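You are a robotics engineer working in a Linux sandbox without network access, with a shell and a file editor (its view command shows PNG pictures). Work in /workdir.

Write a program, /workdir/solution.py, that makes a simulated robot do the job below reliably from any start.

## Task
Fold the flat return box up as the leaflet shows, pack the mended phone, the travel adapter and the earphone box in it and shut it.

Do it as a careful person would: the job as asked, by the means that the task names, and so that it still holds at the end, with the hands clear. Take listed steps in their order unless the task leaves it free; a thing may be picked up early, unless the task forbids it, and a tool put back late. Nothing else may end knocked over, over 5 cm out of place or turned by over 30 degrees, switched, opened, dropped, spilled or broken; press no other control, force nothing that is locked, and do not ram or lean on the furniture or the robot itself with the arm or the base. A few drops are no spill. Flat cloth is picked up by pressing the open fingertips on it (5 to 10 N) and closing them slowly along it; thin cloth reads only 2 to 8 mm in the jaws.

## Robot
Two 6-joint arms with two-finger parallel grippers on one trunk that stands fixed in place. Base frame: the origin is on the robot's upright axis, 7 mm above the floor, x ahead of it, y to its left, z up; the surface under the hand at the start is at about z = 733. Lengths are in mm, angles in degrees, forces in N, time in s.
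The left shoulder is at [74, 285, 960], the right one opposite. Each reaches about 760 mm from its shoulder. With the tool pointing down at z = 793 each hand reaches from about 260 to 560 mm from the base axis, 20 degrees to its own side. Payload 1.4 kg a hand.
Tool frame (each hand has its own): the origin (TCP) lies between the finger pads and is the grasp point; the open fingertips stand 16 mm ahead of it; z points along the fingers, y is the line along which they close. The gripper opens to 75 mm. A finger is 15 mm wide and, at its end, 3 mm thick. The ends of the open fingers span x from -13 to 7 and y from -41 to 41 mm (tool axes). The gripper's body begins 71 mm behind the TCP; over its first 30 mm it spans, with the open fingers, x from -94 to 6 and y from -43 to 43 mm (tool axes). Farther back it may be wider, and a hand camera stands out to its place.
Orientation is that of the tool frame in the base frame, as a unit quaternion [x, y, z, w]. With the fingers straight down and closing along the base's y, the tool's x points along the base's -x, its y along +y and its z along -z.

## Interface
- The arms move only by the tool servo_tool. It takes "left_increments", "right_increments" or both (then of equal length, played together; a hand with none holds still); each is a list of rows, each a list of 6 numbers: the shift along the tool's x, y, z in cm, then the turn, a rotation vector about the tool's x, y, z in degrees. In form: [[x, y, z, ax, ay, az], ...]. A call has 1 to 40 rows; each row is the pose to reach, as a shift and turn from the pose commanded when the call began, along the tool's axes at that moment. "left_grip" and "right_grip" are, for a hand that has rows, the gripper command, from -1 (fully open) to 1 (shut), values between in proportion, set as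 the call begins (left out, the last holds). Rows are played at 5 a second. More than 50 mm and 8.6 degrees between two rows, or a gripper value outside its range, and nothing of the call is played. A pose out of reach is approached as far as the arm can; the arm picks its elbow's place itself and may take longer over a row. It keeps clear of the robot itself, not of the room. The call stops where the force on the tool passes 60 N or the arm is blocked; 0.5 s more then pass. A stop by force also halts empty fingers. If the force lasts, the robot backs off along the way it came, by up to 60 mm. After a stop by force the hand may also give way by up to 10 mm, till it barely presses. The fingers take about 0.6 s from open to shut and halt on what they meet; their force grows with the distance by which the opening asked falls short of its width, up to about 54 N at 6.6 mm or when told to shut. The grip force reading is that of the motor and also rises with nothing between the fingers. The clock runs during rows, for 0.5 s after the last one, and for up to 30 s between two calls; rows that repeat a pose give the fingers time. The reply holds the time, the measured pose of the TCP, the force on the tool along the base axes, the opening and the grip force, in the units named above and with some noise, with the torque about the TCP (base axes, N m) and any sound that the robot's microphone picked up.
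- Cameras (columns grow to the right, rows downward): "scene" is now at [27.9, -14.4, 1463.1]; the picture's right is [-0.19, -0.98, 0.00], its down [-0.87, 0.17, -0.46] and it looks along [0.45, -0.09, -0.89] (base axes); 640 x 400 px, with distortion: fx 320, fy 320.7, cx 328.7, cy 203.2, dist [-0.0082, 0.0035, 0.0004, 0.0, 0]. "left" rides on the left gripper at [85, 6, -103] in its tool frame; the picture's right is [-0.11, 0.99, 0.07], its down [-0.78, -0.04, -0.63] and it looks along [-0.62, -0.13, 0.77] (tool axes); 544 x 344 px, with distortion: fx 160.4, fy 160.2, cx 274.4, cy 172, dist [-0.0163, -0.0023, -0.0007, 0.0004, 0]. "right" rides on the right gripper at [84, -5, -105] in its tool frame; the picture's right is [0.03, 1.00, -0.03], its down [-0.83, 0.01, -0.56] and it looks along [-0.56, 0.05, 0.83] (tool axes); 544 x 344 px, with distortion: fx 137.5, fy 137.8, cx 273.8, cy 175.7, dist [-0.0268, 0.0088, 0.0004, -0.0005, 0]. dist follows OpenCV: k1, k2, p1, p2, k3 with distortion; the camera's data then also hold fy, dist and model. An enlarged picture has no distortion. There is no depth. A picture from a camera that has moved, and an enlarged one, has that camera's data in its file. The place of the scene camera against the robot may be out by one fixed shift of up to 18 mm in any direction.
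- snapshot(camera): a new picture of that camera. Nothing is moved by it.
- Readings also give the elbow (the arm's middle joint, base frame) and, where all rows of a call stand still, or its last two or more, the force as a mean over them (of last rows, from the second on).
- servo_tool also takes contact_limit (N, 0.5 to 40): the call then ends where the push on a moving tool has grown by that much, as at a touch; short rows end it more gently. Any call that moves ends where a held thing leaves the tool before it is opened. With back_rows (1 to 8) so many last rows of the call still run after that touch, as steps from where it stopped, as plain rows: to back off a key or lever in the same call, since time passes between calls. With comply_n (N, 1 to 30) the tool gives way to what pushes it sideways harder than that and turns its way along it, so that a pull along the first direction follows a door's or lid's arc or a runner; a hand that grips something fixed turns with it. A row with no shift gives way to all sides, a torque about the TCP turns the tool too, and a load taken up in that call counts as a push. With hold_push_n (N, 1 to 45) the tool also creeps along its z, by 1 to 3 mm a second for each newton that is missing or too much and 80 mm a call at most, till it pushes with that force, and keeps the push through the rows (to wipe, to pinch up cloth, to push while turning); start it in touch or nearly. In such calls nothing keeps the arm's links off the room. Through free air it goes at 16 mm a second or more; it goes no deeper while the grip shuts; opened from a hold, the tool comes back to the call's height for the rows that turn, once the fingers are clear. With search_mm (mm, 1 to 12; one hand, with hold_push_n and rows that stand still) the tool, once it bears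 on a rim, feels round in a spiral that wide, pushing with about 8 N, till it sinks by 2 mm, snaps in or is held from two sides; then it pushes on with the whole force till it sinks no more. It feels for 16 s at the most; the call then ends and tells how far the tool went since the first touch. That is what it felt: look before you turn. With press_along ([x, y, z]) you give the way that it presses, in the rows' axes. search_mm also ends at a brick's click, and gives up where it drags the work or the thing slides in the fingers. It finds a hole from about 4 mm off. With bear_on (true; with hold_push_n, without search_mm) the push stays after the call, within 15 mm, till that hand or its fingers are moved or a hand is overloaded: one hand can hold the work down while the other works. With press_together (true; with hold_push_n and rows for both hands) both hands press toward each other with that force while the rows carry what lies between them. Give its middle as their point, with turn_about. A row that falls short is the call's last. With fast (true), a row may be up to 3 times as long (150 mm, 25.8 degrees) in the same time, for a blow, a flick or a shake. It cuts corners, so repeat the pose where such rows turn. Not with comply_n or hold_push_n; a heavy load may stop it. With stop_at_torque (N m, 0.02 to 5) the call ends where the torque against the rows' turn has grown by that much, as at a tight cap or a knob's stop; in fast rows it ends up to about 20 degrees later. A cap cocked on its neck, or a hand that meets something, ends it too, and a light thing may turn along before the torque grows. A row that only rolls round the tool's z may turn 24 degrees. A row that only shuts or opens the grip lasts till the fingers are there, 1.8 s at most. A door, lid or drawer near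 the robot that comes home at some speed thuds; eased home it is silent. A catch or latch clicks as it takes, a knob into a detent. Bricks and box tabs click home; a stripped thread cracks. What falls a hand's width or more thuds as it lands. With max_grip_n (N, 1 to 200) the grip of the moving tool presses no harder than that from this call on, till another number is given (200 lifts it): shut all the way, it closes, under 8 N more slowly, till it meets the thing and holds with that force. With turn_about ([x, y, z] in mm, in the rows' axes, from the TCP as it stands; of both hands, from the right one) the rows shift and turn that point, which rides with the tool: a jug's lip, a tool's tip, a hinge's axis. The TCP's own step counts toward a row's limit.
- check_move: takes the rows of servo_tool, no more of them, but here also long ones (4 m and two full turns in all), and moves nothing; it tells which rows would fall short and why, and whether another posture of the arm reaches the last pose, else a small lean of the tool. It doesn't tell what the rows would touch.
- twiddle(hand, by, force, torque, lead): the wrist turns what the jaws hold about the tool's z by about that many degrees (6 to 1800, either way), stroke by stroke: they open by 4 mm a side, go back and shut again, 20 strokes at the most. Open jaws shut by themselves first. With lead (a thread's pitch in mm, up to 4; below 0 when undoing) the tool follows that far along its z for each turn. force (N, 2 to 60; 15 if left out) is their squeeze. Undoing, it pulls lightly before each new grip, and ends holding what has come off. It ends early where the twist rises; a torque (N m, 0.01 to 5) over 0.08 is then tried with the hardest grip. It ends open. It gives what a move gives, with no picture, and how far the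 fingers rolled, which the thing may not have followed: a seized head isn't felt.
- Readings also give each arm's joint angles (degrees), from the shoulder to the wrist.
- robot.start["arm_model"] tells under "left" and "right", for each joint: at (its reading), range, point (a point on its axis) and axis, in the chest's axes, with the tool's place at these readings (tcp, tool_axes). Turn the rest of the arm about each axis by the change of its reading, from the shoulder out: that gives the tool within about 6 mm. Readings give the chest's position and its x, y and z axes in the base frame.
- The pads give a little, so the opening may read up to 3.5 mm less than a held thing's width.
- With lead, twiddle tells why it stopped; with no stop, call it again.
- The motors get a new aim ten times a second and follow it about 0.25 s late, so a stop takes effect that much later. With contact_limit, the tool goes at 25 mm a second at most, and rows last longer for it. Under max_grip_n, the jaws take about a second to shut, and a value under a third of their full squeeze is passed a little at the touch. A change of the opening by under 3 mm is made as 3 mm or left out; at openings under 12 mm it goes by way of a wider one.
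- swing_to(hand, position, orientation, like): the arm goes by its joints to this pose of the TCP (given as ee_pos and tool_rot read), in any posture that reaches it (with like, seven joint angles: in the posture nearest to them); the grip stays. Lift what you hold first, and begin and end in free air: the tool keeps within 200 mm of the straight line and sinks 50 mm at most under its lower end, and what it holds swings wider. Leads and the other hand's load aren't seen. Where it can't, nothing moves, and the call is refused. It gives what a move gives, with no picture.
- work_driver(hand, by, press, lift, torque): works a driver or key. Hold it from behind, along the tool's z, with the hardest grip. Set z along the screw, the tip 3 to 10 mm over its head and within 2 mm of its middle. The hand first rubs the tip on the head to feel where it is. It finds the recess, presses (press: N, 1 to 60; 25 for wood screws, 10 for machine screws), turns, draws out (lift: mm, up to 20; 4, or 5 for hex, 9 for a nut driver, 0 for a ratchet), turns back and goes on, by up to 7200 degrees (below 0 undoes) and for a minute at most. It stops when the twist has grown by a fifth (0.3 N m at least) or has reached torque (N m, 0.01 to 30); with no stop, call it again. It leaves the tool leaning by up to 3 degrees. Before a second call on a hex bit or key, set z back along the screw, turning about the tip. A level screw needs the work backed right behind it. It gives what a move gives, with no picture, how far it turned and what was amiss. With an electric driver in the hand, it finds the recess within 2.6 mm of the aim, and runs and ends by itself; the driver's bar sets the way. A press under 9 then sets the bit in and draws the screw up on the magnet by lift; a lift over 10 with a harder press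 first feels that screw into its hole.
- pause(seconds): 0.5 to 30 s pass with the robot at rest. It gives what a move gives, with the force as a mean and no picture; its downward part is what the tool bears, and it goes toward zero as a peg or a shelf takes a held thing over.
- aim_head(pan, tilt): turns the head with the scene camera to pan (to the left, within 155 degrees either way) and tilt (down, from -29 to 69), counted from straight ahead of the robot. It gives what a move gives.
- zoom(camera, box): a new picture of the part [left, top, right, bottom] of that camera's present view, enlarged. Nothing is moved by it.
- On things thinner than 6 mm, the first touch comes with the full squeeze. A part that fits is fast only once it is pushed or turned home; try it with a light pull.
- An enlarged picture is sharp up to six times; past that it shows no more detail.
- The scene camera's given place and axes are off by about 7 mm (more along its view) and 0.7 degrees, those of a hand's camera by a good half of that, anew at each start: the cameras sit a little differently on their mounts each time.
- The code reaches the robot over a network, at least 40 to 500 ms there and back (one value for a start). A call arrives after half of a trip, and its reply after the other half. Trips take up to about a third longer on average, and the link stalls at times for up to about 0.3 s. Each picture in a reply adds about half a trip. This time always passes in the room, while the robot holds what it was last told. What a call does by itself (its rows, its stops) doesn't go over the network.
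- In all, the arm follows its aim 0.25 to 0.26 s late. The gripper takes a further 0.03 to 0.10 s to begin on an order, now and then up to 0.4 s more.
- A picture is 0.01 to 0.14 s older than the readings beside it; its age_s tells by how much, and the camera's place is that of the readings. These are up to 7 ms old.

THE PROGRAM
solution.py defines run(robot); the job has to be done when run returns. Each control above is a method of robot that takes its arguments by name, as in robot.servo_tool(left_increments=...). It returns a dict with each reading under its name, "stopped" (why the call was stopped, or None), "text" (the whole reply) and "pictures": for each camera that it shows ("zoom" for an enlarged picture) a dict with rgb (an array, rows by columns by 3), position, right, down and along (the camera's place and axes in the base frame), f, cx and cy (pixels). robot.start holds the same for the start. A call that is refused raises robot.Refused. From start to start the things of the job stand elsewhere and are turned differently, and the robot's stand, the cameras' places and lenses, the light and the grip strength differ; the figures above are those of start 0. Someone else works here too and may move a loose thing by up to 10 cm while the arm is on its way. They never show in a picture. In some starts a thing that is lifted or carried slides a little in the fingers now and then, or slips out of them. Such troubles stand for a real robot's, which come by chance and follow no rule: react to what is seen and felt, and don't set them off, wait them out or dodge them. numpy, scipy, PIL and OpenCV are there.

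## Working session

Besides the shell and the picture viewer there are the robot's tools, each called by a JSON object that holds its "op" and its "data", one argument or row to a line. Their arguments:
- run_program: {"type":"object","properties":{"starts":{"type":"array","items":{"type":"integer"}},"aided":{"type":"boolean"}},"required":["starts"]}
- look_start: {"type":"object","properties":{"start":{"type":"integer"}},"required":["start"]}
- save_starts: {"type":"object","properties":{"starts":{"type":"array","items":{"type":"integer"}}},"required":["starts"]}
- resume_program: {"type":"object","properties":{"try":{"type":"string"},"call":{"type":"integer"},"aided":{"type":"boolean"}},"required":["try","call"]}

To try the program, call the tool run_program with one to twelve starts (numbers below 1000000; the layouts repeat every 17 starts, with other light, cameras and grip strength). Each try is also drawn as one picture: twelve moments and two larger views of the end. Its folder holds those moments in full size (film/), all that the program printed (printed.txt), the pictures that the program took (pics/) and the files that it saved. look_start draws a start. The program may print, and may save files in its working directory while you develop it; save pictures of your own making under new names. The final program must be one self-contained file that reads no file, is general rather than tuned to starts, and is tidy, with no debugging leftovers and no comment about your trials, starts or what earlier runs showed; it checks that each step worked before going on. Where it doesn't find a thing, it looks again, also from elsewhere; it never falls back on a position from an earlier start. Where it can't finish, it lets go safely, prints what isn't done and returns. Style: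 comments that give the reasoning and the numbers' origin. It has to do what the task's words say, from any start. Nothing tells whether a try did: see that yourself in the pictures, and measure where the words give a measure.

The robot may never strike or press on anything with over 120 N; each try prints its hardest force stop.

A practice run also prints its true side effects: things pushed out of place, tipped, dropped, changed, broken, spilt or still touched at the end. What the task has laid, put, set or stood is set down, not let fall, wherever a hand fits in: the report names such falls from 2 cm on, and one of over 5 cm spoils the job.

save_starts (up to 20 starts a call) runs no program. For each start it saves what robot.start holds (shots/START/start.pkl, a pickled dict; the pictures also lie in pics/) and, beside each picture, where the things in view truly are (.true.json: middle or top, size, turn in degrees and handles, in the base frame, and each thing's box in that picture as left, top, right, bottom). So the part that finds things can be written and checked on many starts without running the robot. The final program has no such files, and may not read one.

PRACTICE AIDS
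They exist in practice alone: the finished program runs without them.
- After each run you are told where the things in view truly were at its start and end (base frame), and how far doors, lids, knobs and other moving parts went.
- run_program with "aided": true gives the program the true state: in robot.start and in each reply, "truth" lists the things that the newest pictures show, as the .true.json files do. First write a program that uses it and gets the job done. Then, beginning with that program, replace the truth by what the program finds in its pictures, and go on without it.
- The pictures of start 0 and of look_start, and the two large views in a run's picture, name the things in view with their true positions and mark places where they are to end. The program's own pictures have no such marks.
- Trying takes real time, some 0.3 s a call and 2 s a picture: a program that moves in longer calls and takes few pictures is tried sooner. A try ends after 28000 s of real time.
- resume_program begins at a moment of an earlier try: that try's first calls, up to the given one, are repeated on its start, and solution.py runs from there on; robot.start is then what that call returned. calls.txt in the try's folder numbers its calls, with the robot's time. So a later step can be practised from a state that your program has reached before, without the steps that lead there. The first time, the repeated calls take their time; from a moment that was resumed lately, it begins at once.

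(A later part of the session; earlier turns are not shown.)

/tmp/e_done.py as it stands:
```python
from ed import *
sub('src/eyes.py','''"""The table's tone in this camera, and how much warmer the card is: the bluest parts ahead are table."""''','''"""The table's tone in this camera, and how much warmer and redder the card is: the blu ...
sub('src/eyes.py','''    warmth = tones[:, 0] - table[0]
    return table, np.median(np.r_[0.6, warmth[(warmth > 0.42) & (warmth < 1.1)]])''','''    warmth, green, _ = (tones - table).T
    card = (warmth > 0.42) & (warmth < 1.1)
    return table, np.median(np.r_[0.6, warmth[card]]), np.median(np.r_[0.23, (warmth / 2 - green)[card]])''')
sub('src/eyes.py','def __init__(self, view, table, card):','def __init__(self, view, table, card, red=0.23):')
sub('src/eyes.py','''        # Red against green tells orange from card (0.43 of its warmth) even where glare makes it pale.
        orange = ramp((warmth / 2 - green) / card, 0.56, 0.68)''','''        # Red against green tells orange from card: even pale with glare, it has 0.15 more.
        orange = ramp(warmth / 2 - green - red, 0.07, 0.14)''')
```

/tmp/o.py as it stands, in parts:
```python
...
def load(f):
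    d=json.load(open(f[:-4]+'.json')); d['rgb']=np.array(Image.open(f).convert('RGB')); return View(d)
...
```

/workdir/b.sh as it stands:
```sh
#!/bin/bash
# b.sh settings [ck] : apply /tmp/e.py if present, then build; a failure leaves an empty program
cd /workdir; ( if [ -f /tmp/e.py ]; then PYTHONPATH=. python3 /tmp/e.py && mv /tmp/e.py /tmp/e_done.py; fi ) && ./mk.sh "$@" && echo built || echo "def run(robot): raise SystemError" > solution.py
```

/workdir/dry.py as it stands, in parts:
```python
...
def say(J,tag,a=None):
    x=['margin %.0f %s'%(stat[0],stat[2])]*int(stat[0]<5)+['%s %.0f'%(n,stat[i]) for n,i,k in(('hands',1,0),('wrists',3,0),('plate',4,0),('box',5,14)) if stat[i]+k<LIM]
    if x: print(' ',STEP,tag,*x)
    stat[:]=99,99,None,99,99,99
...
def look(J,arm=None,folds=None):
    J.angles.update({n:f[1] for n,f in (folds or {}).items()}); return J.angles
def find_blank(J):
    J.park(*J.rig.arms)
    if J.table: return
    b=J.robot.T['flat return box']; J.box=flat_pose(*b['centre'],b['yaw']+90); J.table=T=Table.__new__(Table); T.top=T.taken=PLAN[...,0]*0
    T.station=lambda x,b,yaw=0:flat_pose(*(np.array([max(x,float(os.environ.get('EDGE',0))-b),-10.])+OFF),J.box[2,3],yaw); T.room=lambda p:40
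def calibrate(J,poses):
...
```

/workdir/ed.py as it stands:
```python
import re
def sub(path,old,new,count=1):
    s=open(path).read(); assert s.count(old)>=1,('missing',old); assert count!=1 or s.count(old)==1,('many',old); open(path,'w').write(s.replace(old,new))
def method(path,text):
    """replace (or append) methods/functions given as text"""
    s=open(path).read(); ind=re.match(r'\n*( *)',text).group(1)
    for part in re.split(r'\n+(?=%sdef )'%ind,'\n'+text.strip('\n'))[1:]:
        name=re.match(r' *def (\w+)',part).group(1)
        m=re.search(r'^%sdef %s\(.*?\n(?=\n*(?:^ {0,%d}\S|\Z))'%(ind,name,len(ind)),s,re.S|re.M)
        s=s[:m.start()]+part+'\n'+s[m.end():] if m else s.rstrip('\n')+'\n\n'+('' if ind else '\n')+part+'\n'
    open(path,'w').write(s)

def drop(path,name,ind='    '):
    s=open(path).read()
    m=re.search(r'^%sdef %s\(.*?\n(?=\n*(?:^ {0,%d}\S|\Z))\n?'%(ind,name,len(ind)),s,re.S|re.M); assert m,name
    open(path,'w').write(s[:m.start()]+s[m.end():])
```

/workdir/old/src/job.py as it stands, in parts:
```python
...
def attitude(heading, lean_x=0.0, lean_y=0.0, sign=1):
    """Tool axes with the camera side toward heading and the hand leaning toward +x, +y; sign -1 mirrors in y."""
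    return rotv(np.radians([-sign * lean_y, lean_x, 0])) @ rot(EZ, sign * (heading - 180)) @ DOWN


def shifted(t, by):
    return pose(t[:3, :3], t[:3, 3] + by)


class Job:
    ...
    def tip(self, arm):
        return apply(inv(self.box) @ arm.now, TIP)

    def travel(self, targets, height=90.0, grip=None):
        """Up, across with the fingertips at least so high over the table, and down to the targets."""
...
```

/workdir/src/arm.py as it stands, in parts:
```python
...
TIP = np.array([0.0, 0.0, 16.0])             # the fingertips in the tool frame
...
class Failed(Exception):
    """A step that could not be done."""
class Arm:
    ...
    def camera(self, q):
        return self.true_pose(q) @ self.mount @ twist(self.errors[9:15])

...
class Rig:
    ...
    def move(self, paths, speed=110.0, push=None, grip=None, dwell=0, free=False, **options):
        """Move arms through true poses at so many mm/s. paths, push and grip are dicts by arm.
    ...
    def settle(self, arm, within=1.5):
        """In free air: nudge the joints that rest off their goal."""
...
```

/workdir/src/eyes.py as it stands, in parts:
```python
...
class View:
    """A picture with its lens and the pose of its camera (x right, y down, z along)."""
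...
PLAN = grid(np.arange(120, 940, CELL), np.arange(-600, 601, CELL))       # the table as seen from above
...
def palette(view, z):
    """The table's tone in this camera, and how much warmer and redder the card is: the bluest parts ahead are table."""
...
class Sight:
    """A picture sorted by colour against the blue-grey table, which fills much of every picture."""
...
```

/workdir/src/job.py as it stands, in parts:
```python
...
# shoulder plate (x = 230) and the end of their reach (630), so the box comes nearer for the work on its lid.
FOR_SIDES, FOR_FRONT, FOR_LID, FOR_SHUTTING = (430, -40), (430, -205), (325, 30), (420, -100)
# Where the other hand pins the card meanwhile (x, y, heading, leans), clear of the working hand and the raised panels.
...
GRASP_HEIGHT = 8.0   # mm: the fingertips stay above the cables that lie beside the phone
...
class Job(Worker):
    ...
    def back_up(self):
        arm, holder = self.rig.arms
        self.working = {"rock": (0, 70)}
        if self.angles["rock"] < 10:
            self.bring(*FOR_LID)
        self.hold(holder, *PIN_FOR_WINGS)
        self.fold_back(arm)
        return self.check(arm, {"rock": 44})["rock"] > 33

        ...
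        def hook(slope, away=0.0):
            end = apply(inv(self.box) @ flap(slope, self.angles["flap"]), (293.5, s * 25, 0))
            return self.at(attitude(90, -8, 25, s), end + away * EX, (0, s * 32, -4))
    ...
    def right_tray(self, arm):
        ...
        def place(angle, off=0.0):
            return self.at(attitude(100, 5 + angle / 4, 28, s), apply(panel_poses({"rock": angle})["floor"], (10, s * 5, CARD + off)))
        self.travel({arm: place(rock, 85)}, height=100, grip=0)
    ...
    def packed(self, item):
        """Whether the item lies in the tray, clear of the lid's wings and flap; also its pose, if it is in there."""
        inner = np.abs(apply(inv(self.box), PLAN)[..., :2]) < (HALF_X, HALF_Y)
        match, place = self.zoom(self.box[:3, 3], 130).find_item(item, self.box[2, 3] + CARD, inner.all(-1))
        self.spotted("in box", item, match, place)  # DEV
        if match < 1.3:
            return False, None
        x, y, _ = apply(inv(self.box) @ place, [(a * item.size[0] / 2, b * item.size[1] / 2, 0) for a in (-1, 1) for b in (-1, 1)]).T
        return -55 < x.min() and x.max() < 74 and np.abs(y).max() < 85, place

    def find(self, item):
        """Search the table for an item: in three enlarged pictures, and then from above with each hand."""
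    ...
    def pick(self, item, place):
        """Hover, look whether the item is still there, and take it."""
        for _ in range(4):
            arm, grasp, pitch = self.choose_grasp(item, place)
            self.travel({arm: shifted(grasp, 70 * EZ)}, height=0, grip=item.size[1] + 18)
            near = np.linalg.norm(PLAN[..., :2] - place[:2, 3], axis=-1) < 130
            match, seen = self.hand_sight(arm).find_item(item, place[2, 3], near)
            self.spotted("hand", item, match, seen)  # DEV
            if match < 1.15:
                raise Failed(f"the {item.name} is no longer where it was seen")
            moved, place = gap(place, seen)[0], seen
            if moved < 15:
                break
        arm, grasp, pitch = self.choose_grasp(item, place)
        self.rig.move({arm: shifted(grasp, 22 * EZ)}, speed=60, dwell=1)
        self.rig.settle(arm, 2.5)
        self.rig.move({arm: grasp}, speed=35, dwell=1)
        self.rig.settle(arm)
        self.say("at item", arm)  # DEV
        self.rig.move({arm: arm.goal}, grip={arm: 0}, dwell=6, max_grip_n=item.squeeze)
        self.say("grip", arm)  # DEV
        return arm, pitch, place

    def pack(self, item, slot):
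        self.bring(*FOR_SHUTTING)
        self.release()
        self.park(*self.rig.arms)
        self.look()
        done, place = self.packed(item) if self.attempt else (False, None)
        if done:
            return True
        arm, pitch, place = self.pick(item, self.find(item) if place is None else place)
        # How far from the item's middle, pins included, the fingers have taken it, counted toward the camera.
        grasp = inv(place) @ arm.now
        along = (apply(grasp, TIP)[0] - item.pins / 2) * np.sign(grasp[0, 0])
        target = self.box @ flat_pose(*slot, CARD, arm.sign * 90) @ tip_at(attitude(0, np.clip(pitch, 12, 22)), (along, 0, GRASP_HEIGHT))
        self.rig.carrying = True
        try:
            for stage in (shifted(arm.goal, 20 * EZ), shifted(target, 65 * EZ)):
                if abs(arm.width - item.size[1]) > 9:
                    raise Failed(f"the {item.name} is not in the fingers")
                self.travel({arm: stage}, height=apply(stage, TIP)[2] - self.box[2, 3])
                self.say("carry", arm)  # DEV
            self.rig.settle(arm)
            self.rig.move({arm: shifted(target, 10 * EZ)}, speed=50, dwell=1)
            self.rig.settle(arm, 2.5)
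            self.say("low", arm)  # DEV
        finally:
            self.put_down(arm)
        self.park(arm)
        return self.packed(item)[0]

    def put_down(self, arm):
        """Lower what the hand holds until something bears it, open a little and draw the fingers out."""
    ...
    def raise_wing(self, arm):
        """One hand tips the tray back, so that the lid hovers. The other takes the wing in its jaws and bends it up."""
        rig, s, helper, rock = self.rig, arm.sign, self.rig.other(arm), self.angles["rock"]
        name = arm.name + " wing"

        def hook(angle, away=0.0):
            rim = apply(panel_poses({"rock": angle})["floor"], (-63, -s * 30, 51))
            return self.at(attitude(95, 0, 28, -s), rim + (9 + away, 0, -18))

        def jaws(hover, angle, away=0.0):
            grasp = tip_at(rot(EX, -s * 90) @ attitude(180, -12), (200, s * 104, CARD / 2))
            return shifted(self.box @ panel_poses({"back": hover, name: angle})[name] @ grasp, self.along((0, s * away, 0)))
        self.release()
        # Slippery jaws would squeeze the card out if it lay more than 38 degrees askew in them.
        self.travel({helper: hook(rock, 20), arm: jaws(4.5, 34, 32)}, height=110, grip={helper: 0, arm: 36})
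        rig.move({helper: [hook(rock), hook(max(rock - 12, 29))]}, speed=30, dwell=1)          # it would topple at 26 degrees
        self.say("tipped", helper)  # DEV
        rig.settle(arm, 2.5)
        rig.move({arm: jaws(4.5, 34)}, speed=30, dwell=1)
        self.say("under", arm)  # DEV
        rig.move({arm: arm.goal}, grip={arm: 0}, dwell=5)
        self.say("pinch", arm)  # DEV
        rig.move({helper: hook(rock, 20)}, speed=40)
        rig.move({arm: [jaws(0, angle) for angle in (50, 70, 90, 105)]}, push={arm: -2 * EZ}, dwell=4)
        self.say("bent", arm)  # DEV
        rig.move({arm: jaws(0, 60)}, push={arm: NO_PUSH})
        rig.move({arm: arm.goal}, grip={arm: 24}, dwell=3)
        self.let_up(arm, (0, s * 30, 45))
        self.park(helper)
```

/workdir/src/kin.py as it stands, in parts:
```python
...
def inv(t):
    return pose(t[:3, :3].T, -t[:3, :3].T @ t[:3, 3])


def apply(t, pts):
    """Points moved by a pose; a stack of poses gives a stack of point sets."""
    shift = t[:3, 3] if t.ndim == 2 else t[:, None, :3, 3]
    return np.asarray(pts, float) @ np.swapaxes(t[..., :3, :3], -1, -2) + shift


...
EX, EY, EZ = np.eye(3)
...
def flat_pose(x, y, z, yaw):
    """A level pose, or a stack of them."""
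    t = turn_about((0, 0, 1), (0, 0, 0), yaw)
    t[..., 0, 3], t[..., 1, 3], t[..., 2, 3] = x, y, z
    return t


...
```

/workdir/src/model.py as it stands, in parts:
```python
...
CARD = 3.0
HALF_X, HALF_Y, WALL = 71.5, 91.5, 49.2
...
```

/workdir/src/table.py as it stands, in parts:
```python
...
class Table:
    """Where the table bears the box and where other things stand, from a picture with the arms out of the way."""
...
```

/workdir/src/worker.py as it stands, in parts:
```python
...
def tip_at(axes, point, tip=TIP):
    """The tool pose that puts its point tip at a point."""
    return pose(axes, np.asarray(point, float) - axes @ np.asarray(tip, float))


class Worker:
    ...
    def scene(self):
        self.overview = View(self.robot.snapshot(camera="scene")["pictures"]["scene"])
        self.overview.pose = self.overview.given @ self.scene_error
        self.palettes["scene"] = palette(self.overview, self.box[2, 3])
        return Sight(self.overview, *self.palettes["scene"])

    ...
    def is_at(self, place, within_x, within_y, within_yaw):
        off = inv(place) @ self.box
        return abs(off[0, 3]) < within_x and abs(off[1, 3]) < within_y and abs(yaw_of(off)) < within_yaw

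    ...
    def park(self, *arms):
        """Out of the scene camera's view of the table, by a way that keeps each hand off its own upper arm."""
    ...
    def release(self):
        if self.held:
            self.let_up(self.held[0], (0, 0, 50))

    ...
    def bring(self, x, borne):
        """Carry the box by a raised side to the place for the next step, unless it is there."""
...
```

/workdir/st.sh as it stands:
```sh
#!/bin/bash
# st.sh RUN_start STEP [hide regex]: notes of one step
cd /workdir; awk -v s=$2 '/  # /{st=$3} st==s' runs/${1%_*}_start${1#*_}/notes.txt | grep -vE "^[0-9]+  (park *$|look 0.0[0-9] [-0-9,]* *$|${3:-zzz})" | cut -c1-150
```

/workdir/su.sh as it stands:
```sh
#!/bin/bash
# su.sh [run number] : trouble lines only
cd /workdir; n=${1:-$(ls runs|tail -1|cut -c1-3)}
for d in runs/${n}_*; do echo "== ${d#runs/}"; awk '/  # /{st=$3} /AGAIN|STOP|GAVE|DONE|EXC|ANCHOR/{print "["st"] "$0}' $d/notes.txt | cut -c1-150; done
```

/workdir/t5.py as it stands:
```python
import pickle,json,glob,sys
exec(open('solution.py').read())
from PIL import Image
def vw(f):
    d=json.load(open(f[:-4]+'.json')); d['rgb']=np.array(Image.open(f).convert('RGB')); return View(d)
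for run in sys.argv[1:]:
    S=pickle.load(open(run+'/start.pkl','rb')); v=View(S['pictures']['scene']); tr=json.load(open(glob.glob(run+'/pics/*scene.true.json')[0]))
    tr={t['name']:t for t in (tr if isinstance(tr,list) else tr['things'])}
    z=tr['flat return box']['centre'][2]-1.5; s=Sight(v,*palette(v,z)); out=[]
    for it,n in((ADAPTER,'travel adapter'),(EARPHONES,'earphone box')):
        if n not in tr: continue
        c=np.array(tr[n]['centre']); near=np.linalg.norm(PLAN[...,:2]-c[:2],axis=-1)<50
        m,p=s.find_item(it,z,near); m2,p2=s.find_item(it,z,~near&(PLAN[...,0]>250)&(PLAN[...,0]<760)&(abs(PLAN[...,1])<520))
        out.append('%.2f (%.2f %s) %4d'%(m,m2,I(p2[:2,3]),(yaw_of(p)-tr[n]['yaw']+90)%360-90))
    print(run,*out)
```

```bash
cd /workdir && cat > /tmp/e.py <<'E'
from ed import *
sub('src/job.py','''        rig.move({arm: arm.goal}, grip={arm: 0}, dwell=5)
        self.say("pinch", arm)  # DEV
        rig.move({helper: hook(rock, 20)}, speed=40)
''','''        rig.move({helper: hook(rock, 20)}, speed=60)
        rig.move({arm: arm.goal}, grip={arm: 0}, dwell=5)
        self.say("pinch", arm)  # DEV
''')
method('src/job.py','''    def pack(self, item, slot):
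        self.bring(*FOR_SHUTTING)
        self.release()
        self.park(*self.rig.arms)
        self.look()
        done, place = self.packed(item) if self.attempt else (False, None)
        if done:
            return True
        arm, pitch, place = self.pick(item, self.find(item) if place is None else place)
        # How far from the item's middle, pins included, the fingers have taken it, counted toward the camera.
        grasp = inv(place) @ arm.now
        along = (apply(grasp, TIP)[0] - item.pins / 2) * np.sign(grasp[0, 0])
        self.rig.carrying = True
        try:
            self.carry(arm, item, flat_pose(*slot, CARD, arm.sign * 90) @ tip_at(attitude(0, np.clip(pitch, 12, 22)), (along, 0, GRASP_HEIGHT)))
        finally:
            self.put_down(arm)
        self.park(arm)
        self.look()
        return self.packed(item)[0]
''')
method('src/job.py','''    def carry(self, arm, item, target):
        """Take an item to just over its target (box frame): low, in case it slips out, and round the raised lid."""
        def go(stage):
            if abs(arm.width - item.size[1]) > 9:
                raise Failed(f"the {item.name} is not in the fingers")
            self.travel({arm: stage}, height=apply(stage, TIP)[2] - self.box[2, 3])
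            self.say("carry", arm)  # DEV
        go(shifted(arm.goal, 35 * EZ))
        x, y, _ = self.tip(arm)
        if x > 40 and max(x, abs(y)) > HALF_Y:
            wide = np.sign(y) * max(abs(y), 195)
            go(shifted(arm.goal, self.along((0, wide - y, 10))))
            go(self.box @ shifted(target, (-10, wide - apply(target, TIP)[1], 55)))
        before = self.box
        go(shifted(before @ target, 65 * EZ))
        self.look()
        if self.is_at(before, 6, 6, 3):          # the look without the hand in the way was the better one
            self.box = before
        go(shifted(self.box @ target, 65 * EZ))
        self.rig.settle(arm)
        self.rig.move({arm: shifted(self.box @ target, 10 * EZ)}, speed=50, dwell=1)
        self.rig.settle(arm, 2.5)
        self.say("low", arm)  # DEV
''')
sub('src/job.py','if match < 1.3:','if match < 1.15:')
E
./b.sh "TRIES=3" runs/088_start36/ck_09_235.txt; python3 t5.py shots/{0..16} | cut -c7- | paste - - ; python3 dry.py "[9,10,13,14,15]" 0 1 2 3 4 5 6 7 8 9 11 12 13 14 15 16 2>&1 | cut -c1-150 | tr '\n' '|' | sed 's/layout/\nlayout/g'
```

```text
built
0 1.55 (1.37 698,181)  -67 1.89 (0.76 416,-302)  178	1 0.68 (1.37 737,340)  109 1.50 (0.99 261,-384)  179
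2 1.50 (1.24 739,517)   -9 0.54 (0.63 425,-407)  140	3 2.00 (1.34 680,324)    6 1.84 (0.93 338,-305)  179
4 1.92 (1.10 776,-226)  173 1.84 (0.90 310,197)    0	5 1.17 (1.25 232,-491)   12 1.86 (1.45 380,-302)    3
6 2.00 (1.38 636,171)  182 1.76 (1.05 502,-426)    1	7 1.65 (1.48 727,-189)   -4 0.57 (0.88 426,-384)   76
8 0.60 (1.00 747,519)   90 1.73 (1.20 380,-306)   -1	9 1.21 (1.36 725,357)   -3 1.82 (1.07 356,-195)  180
10 1.97 (1.68 776,-313)  179 1.87 (0.88 416,-359)    0	11 1.56 (1.37 735,388)  175 1.76 (0.85 519,-315)  179
12 0.48 (1.35 736,397)    5 1.72 (0.97 394,-320)  178	13 1.85 (1.68 774,-246)    1 1.82 (1.04 328,-328)    0
14 1.56 (1.32 680,293)  117 0.54 (0.88 366,-399)   -1	15 1.96 (1.76 775,-268)  187 1.84 (0.88 248,-359)  180
16 1.98 (1.62 367,-336)   -1 1.69 (1.00 544,-345)  192	

layout 0|  13 park box 0|13 the phone is out of reach ['pack:1538', 'pick:1510'] ('right', array([312., 227., 756.]), array([ 76.,  77.,  42.,  40., 120., -67.]))|
layout 1|  13 park box 0|13 the phone is out of reach ['pack:1538', 'pick:1510'] ('right', array([357., 120., 758.]), array([ 42.,  58.,  79.,  40.,  54., 153.]))|
layout 2|  13 park box 0|13 the phone is out of reach ['pack:1538', 'pick:1510'] ('right', array([430., 154., 829.]), array([  57.,   48.,   84.,   12.,   98., -109.]))|
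layout 3|  13 park box 0|13 the phone is out of reach ['pack:1538', 'pick:1510'] ('right', array([492., 184., 766.]), array([ 48.,  66.,  64.,  15.,  78., 223.]))|
layout 4|  13 park box 0|13 the phone is out of reach ['pack:1538', 'pick:1510'] ('right', array([506., 204., 760.]), array([  54.,   82.,   33.,   29.,  100., -107.]))|
layout 5|  13 park box 0|13 the phone is out of reach ['pack:1538', 'pick:1510'] ('right', array([555., 166., 766.]), None)|
layout 6|  13 park box 0|13 the phone is out of reach ['pack:1538', 'pick:1510'] ('right', array([494., 185., 764.]), array([ 56.,  77.,  40.,  29., 106., -97.]))|
layout 7|  13 park box 0|13 the phone is out of reach ['pack:1538', 'pick:1510'] ('right', array([492., 197., 824.]), array([  55.,   67.,   48.,   29.,   98., -109.]))|
layout 8|  13 park box 0|13 the phone is out of reach ['pack:1538', 'pick:1510'] ('right', array([450., 177., 766.]), array([ 47.,  60.,  76.,  13.,  70., 209.]))|
layout 9|  0 park margin 5 ('left', [41.0, 10.0, 87.0, 83.0, 90.0, 40.0])|  13 park box 0|13 the phone is out of reach ['pack:1538', 'pick:1510'] ('right', array([342., 242., 764.]), array([ 73.,  79.,  37.,  39., 117., -76.]))|
layout 11|  13 park box 0|13 the phone is out of reach ['pack:1538', 'pick:1510'] ('right', array([579., 210., 771.]), None)|
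layout 12|  13 park box 0|13 the phone is out of reach ['pack:1538', 'pick:1510'] ('right', array([298., 232., 767.]), array([ 57.,  62.,  68.,  33.,  57., 176.]))|
layout 13|  13 park box 0|13 the phone is out of reach ['pack:1538', 'pick:1510'] ('right', array([377., 195., 753.]), array([ 54.,  56.,  88.,   4.,  72., 212.]))|
layout 14|  13 park box 0|13 the phone is out of reach ['pack:1538', 'pick:1510'] ('right', array([356., 199., 769.]), array([ 48.,  79.,  34.,  66.,  54., 151.]))|
layout 15|  13 park box 0|13 the phone is out of reach ['pack:1538', 'pick:1510'] ('right', array([540., 110., 767.]), array([ 38.,  63.,  70.,  15.,  71., 211.]))|
layout 16|  13 park box 0|13 the phone is out of reach ['pack:1538', 'pick:1510'] ('right', array([372., 212., 770.]), array([ 49.,  72.,  47.,  50.,  55., 166.]))|
```

{"op": "resume_program", "data": {
  "try": "088_start36",
  "call": 235,
  "aided": true
}}

```text
start 36: the program ran to its end; ended at 830 s after 98 calls; force stops 0; side effects: pb box on the floor; picture: runs/093_start36/film.png
truly, at the start (base frame, mm): flat return box middle [473.0, -197.0, 738.0], turned -112.0 degrees; mended phone middle [441.0, 160.0, 746.0], turned -11.0 degrees; flat return box inside top [474.0, -197.0, 740.0], turned -112.0 degrees; travel adapter middle [414.0, -424.0, 747.0], turned -8.0 degrees; earphone box middle [538.0, -420.0, 748.0], turned 22.0 degrees; flat return box right front ear middle [339.0, -269.0, 738.0], turned to -0.0 degrees (shut 90.0, open 0.0); flat return box inner wall middle [332.0, -141.0, 738.0], turned to -0.0 degrees (shut 90.0, open 0.0); flat return box wall top middle [357.0, -151.0, 738.0], turned to -0.0 degrees (shut 90.0, open 0.0); flat return box front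 wall middle [383.0, -161.0, 738.0], turned to -0.0 degrees (shut 90.0, open 0.0); flat return box right side middle [430.0, -305.0, 738.0], turned to 0.0 degrees (shut 90.0, open 0.0); flat return box left front ear middle [424.0, -53.0, 738.0], turned to -0.0 degrees (shut 90.0, open 0.0); flat return box right back ear middle [519.0, -340.0, 738.0], turned to 0.0 degrees (shut 90.0, open 0.0); flat return box left side middle [515.0, -89.0, 738.0], turned to 0.0 degrees (shut 90.0, open 0.0); flat return box back wall middle [562.0, -232.0, 738.0], turned to -0.0 degrees (shut 90.0, open 0.0); blue charging lead middle [446.0, 239.0, 739.0]; flat return box right lid wing middle [611.0, -365.0, 738.0], turned to 0.0 degrees (shut 90.0, open 0.0)
truly, at the end (base frame, mm): flat return box middle [402.0, -144.0, 44.0], turned -138.0 degrees; mended phone middle [441.0, 159.0, 746.0], turned -11.0 degrees; flat return box inside top [403.0, -145.0, 44.0], turned -138.0 degrees; travel adapter middle [414.0, -424.0, 747.0], turned -8.0 degrees; earphone box middle [538.0, -420.0, 748.0], turned 22.0 degrees; green charging lead middle [457.0, 357.0, 739.0]; blue charging lead middle [446.0, 239.0, 739.0]; wide green plug middle [540.0, 412.0, 741.0], turned -90.0 degrees; wide blue plug middle [531.0, 247.0, 741.0], turned -127.0 degrees; narrow green plug middle [576.0, 321.0, 741.0], turned -109.0 degrees; narrow blue plug middle [561.0, 218.0, 741.0], turned -92.0 degrees
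truly, parts that move: flat return box right front ear turns from 90 (shut) to 0 (open) degrees: -0 at the start, -77.6 to 149.4 on the way, 89.6 at the end; flat return box inner wall turns from 90 (shut) to 0 (open) degrees: -0 at the start, -0 to 106.6 on the way, 86.7 at the end; flat return box wall top turns from 90 (shut) to 0 (open) degrees: -0 at the start, -0 to 98.3 on the way, 92.5 at the end; flat return box front wall turns from 90 (shut) to 0 (open) degrees: -0 at the start, -0 to 90.5 on the way, 89.4 at the end; flat return box right side turns from 90 (shut) to 0 (open) degrees: 0 at the start, 0 to 160.7 on the way, 89.3 at the end; flat return box left front ear turns from 90 (shut) to 0 (open) degrees: -0 at the start, -76.1 to 151 on the way, 89.6 at the end; flat return box right back ear turns from 90 (shut) to 0 (open) degrees: 0 at the start, -77.5 to 150.8 on the way, 82.9 at the end; flat return box left side turns from 90 (shut) to 0 (open) degrees: 0 at the start, 0 to 160.3 on the way, 89.9 at the end
```

```bash
cd /workdir && ./su.sh; for i in 9 10 16; do ./st.sh 093_36 $i; done
```

```text
== 093_start36
[12] 303 AGAIN flap_in the finger does not pin the card where it should
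[12] 318 AGAIN flap_in the box does not look as it should
[12] 332 AGAIN flap_in the box does not look as it should
[12] 332 GAVE UP 12 folding the flap in
235  # 9 wing_in 323,-28,0
238  tipped r -7,-30,97 F 1,1,0 back=10 rock=34 
239  under l 199,102,21 F 1,0,2 w36 
241  pinch l 198,101,21 F 0,1,1 w2 back=6 lid=2 lw=32 rock=38 BOX -5,1,0 
242  bent l 203,76,30 F 0,0,5 w2 lid=5 lw=99 BOX 3,-6,0 
246  park back=1 lid=-2 lw=51 
248  look 0.01 1,0,-1 lw 49/51 rock 37/37
251  hold r 167,-32,-6 F 3,-4,28 
254  up l 194,62,11 F -2,2,4 lw=162 
255  folded l 195,63,10 F -1,0,4 
256  free l 196,135,25 F 2,-1,0 lw=88 
258  look 0.01 1,0,-1 lw 89/88 rock 38/38
258  # 10 wing_in 324,-26,-1
261  tipped l -13,32,90 F 2,0,0 back=7 rock=31 
262  under r 197,-101,21 F 2,-1,-1 w36 
264  pinch r 197,-101,21 F 2,0,0 w2 back=2 lid=2 rw=33 rock=36 BOX -3,-1,1 
265  bent r 203,-75,22 F -1,-1,3 w2 rw=102 BOX 2,5,1 
269  park lid=-2 rw=53 BOX 2,-3,2 
271  look 0.01 1,1,0 rw 51/53 rock 35/36
274  hold l 169,33,-9 F 2,3,28 
277  up r 192,-63,10 F -2,0,5 rw=164 
278  folded r 192,-63,10 F -2,-2,4 
279  free r 193,-134,27 F -1,1,0 rw=89 
281  look 0.01 1,1,0 rw 89/89 rock 37/37
```

```bash
cd /workdir && sed -i 's/T.room=lambda p:40/T.room=lambda p:40; T.between_ends=lambda p:True/' dry.py; ./st.sh 093_36 11; ./st.sh 093_36 12 | head -12; python3 - <<'E'
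import pickle,numpy as np
L=pickle.load(open('runs/093_start36/log.pkl','rb'))
for n,k,r,i in L:
    t=[t for t in r.get('truth',[]) if t['name']=='flat return box']
    if 283<=i<=300 and t: print(i,n,t[0]['centre'],t[0]['yaw'],t[0]['tilt'],r.get('right_ee_pos'))
E
```

```text
281  # 11 stand_tray 327,-28,0
285  righted l 2,12,5 F 1,3,11 back=40 rock=0 BOX -3,-1,0 
289  look 0.01 2,1,-1 rock 0/0 back 34/40 lid 8/-1 flap 0/1
289  # 12 flap_in 327,-28,0
292  hold r -78,-70,-39 F 0,1,0 back=3 rock=35 BOX -64,-33,10 
293 LOOK! 0.64 47,12,-2
294 LOOK! 0.18 -36,4,7
295 LOOK! 0.03 -8,5,4 front 89/89 top 77/92 inner 79/87 back 18/3 lid 32/-1 flap 42/1 ls 99/90 lfe 60/90 lbe 89/87 lw 75/88 rs 107/89 rfe 109/90 rbe 9
295 AT flap_in:1190 hold:1047
300  park back=-14 rbe=83 rock=40 BOX 104,-107,-61 heard: thud, thud
301 LOOK! 0.89 -143,-69,69
302 LOOK! 0.69 -135,-238,107
303 LOOK! 0.14 -117,-122,42 front 87/89 top 95/92 inner 94/87 back 86/-14 lid 44/-1 flap 2/1 ls 123/90 lfe 101/90 lbe 112/87 lw 70/88 rs 103/89 rfe 11
303 AGAIN flap_in the finger does not pin the card where it should
303  park BOX 104,-107,-61 
283 servo_tool [351.0, -25.0, 782.0] -90.0 37 [258.5, -372.0, 915.7]
284 servo_tool [351.0, -25.0, 782.0] -90.0 37 [258.4, -372.1, 915.7]
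285 servo_tool [335.0, -25.0, 738.0] -90.0 0 [258.4, -372.1, 915.7]
286 servo_tool [335.0, -25.0, 738.0] -90.0 0 [258.4, -372.1, 915.7]
287 servo_tool [335.0, -25.0, 738.0] -90.0 0 [258.4, -372.1, 915.7]
288 snapshot [335.0, -25.0, 738.0] -90.0 0 None
289 zoom [335.0, -25.0, 738.0] -90.0 0 None
290 servo_tool [335.0, -25.0, 738.0] -90.0 0 [324.0, -47.7, 781.2]
291 servo_tool [335.0, -25.0, 739.0] -90.0 1 [321.5, -49.0, 757.3]
292 servo_tool [286.0, -54.0, 709.0] -81.0 35 [257.7, -96.0, 710.2]
293 zoom [286.0, -54.0, 709.0] -81.0 35 None
294 zoom [286.0, -54.0, 709.0] -81.0 35 None
295 zoom [286.0, -54.0, 709.0] -81.0 35 None
296 servo_tool [275.0, -69.0, 694.0] -75.0 41 [247.4, -100.5, 706.8]
297 servo_tool [273.0, -70.0, 694.0] -74.0 40 [247.2, -100.5, 706.9]
298 servo_tool [402.0, -144.0, 44.0] -138.0 40 [247.5, -100.1, 877.3]
299 servo_tool [402.0, -144.0, 44.0] -138.0 40 [258.2, -372.4, 915.8]
300 servo_tool [402.0, -144.0, 44.0] -138.0 40 [256.9, -372.1, 916.2]
```

```bash
cd /workdir && cat > /tmp/o.py <<'E'
import sys; sys.path.insert(0,'/workdir')
from t3 import *
for n in range(17):
    st=pickle.load(open(f'shots/{n}/start.pkl','rb')); v=View(st['pictures']['scene']); T={t['name']:t for t in json.load(open(glob.glob(f'shots/{n}/pics/*scene.true.json')[0]))['things']}
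    b=T['flat return box']; B=flat_pose(*b['centre'],b['yaw']+90); S=Sight(v,*palette(v,B[2,3])); t=Table(S,B)
    print(n,[int(PLAN[np.argmax(t.top[:,j] if PLAN[1,0,0]!=PLAN[0,0,0] else 0),0,0]) for j in(125,150,175)],end='; ')
E
python3 /tmp/o.py; cat > /tmp/e.py <<'E'
from ed import *
sub('src/job.py','FOR_SIDES, FOR_FRONT, FOR_LID, FOR_SHUTTING = (430, -40), (430, -205), (325, 30), (420, -100)','FOR_SIDES, FOR_FRONT, FOR_WINGS, FOR_FLAP, FOR_SHUTTING = (430, -55), (430, -205), (325, -5), (325, -45), (420, -100)')
sub('src/job.py','''            self.bring(*FOR_LID)''','''            self.bring(*FOR_WINGS)''')
sub('src/job.py','''self.bring(*FOR_LID)''','''self.bring(*FOR_FLAP)''')
sub('src/job.py','(10, s * 5, CARD + off)','(22, s * 5, CARD + off)')
E
./b.sh ""; echo; for o in 0,0 12,-25 12,25; do EDGE=335 OFF=$o python3 dry.py "[8,9,10,11,12]" 2 2>&1 | cut -c1-170; done;  python3 dry.py "[13,14,15]" 0 1 2 3 4 5 6 7 8 9 11 12 13 14 15 16 2>&1 | cut -c1-150 | tr '\n' '|' | sed 's/layout/\nlayout/g'
```

```text
0 [236, 232, 228]; 1 [216, 220, 224]; 2 [340, 344, 348]; 3 [252, 240, 228]; 4 [200, 208, 212]; 5 [244, 244, 244]; 6 [316, 308, 304]; 7 [292, 292, 296]; 8 [280, 272, 264]; 9 [260, 252, 240]; 10 [208, 212, 216]; 11 [244, 244, 244]; 12 [256, 244, 232]; 13 [208, 220, 232]; 14 [252, 248, 240]; 15 [216, 220, 228]; 16 [260, 252, 244]; built

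layout 2
  8 rock box 1
  8 rocked box 1
  10 bent wrists 9
  11 righted box 1
  12 flap box 1
layout 2
  8 rock box 1
  8 rocked box 1
  10 bent wrists 6
  11 righted box 1
  12 flap box 1
layout 2
  8 rock box 1
  8 rocked box 1
  10 bent wrists 12
  11 righted box 1
  12 flap box 1

layout 0|
layout 1|  13 at item box 1|  13 grip box 2|
layout 2|
layout 3|
layout 4|
layout 5|  13 at item box 1|
layout 6|
layout 7|
layout 8|
layout 9|  0 park margin 5 ('left', [41.0, 10.0, 87.0, 83.0, 90.0, 40.0])|
layout 11|
layout 12|
layout 13|
layout 14|
layout 15|  13 at item box 1|
layout 16|
```

```bash
cd /workdir && wc src/*.py && cat b.sh && cat mk.sh && cat su.sh && cat st.sh
```

```text
   285   1914  14987 src/arm.py
    77    367   5349 src/dev.py
   274   1944  14701 src/eyes.py
   665   4918  39459 src/job.py
   129    558   4121 src/kin.py
    86    636   4525 src/model.py
    35    314   2328 src/table.py
   266   1758  14596 src/worker.py
  1817  12409 100066 total
#!/bin/bash
# b.sh settings [ck] : apply /tmp/e.py if present, then build; a failure leaves an empty program
cd /workdir; ( if [ -f /tmp/e.py ]; then PYTHONPATH=. python3 /tmp/e.py && mv /tmp/e.py /tmp/e_done.py; fi ) && ./mk.sh "$@" && echo built || echo "def run(robot): raise SystemError" > solution.py
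#!/bin/bash
# mk.sh "python settings" [checkpoint]
cd /workdir
(cd src; cat kin.py model.py eyes.py table.py arm.py worker.py job.py dev.py; cd ..; echo "$1"; [ -n "$2" ] && cat $2) > /workdir/solution.py
python3 -m py_compile /workdir/solution.py
#!/bin/bash
# su.sh [run number] : trouble lines only
cd /workdir; n=${1:-$(ls runs|tail -1|cut -c1-3)}
for d in runs/${n}_*; do echo "== ${d#runs/}"; awk '/  # /{st=$3} /AGAIN|STOP|GAVE|DONE|EXC|ANCHOR/{print "["st"] "$0}' $d/notes.txt | cut -c1-150; done
#!/bin/bash
# st.sh RUN_start STEP [hide regex]: notes of one step
cd /workdir; awk -v s=$2 '/  # /{st=$3} st==s' runs/${1%_*}_start${1#*_}/notes.txt | grep -vE "^[0-9]+  (park *$|look 0.0[0-9] [-0-9,]* *$|${3:-zzz})" | cut -c1-150
```

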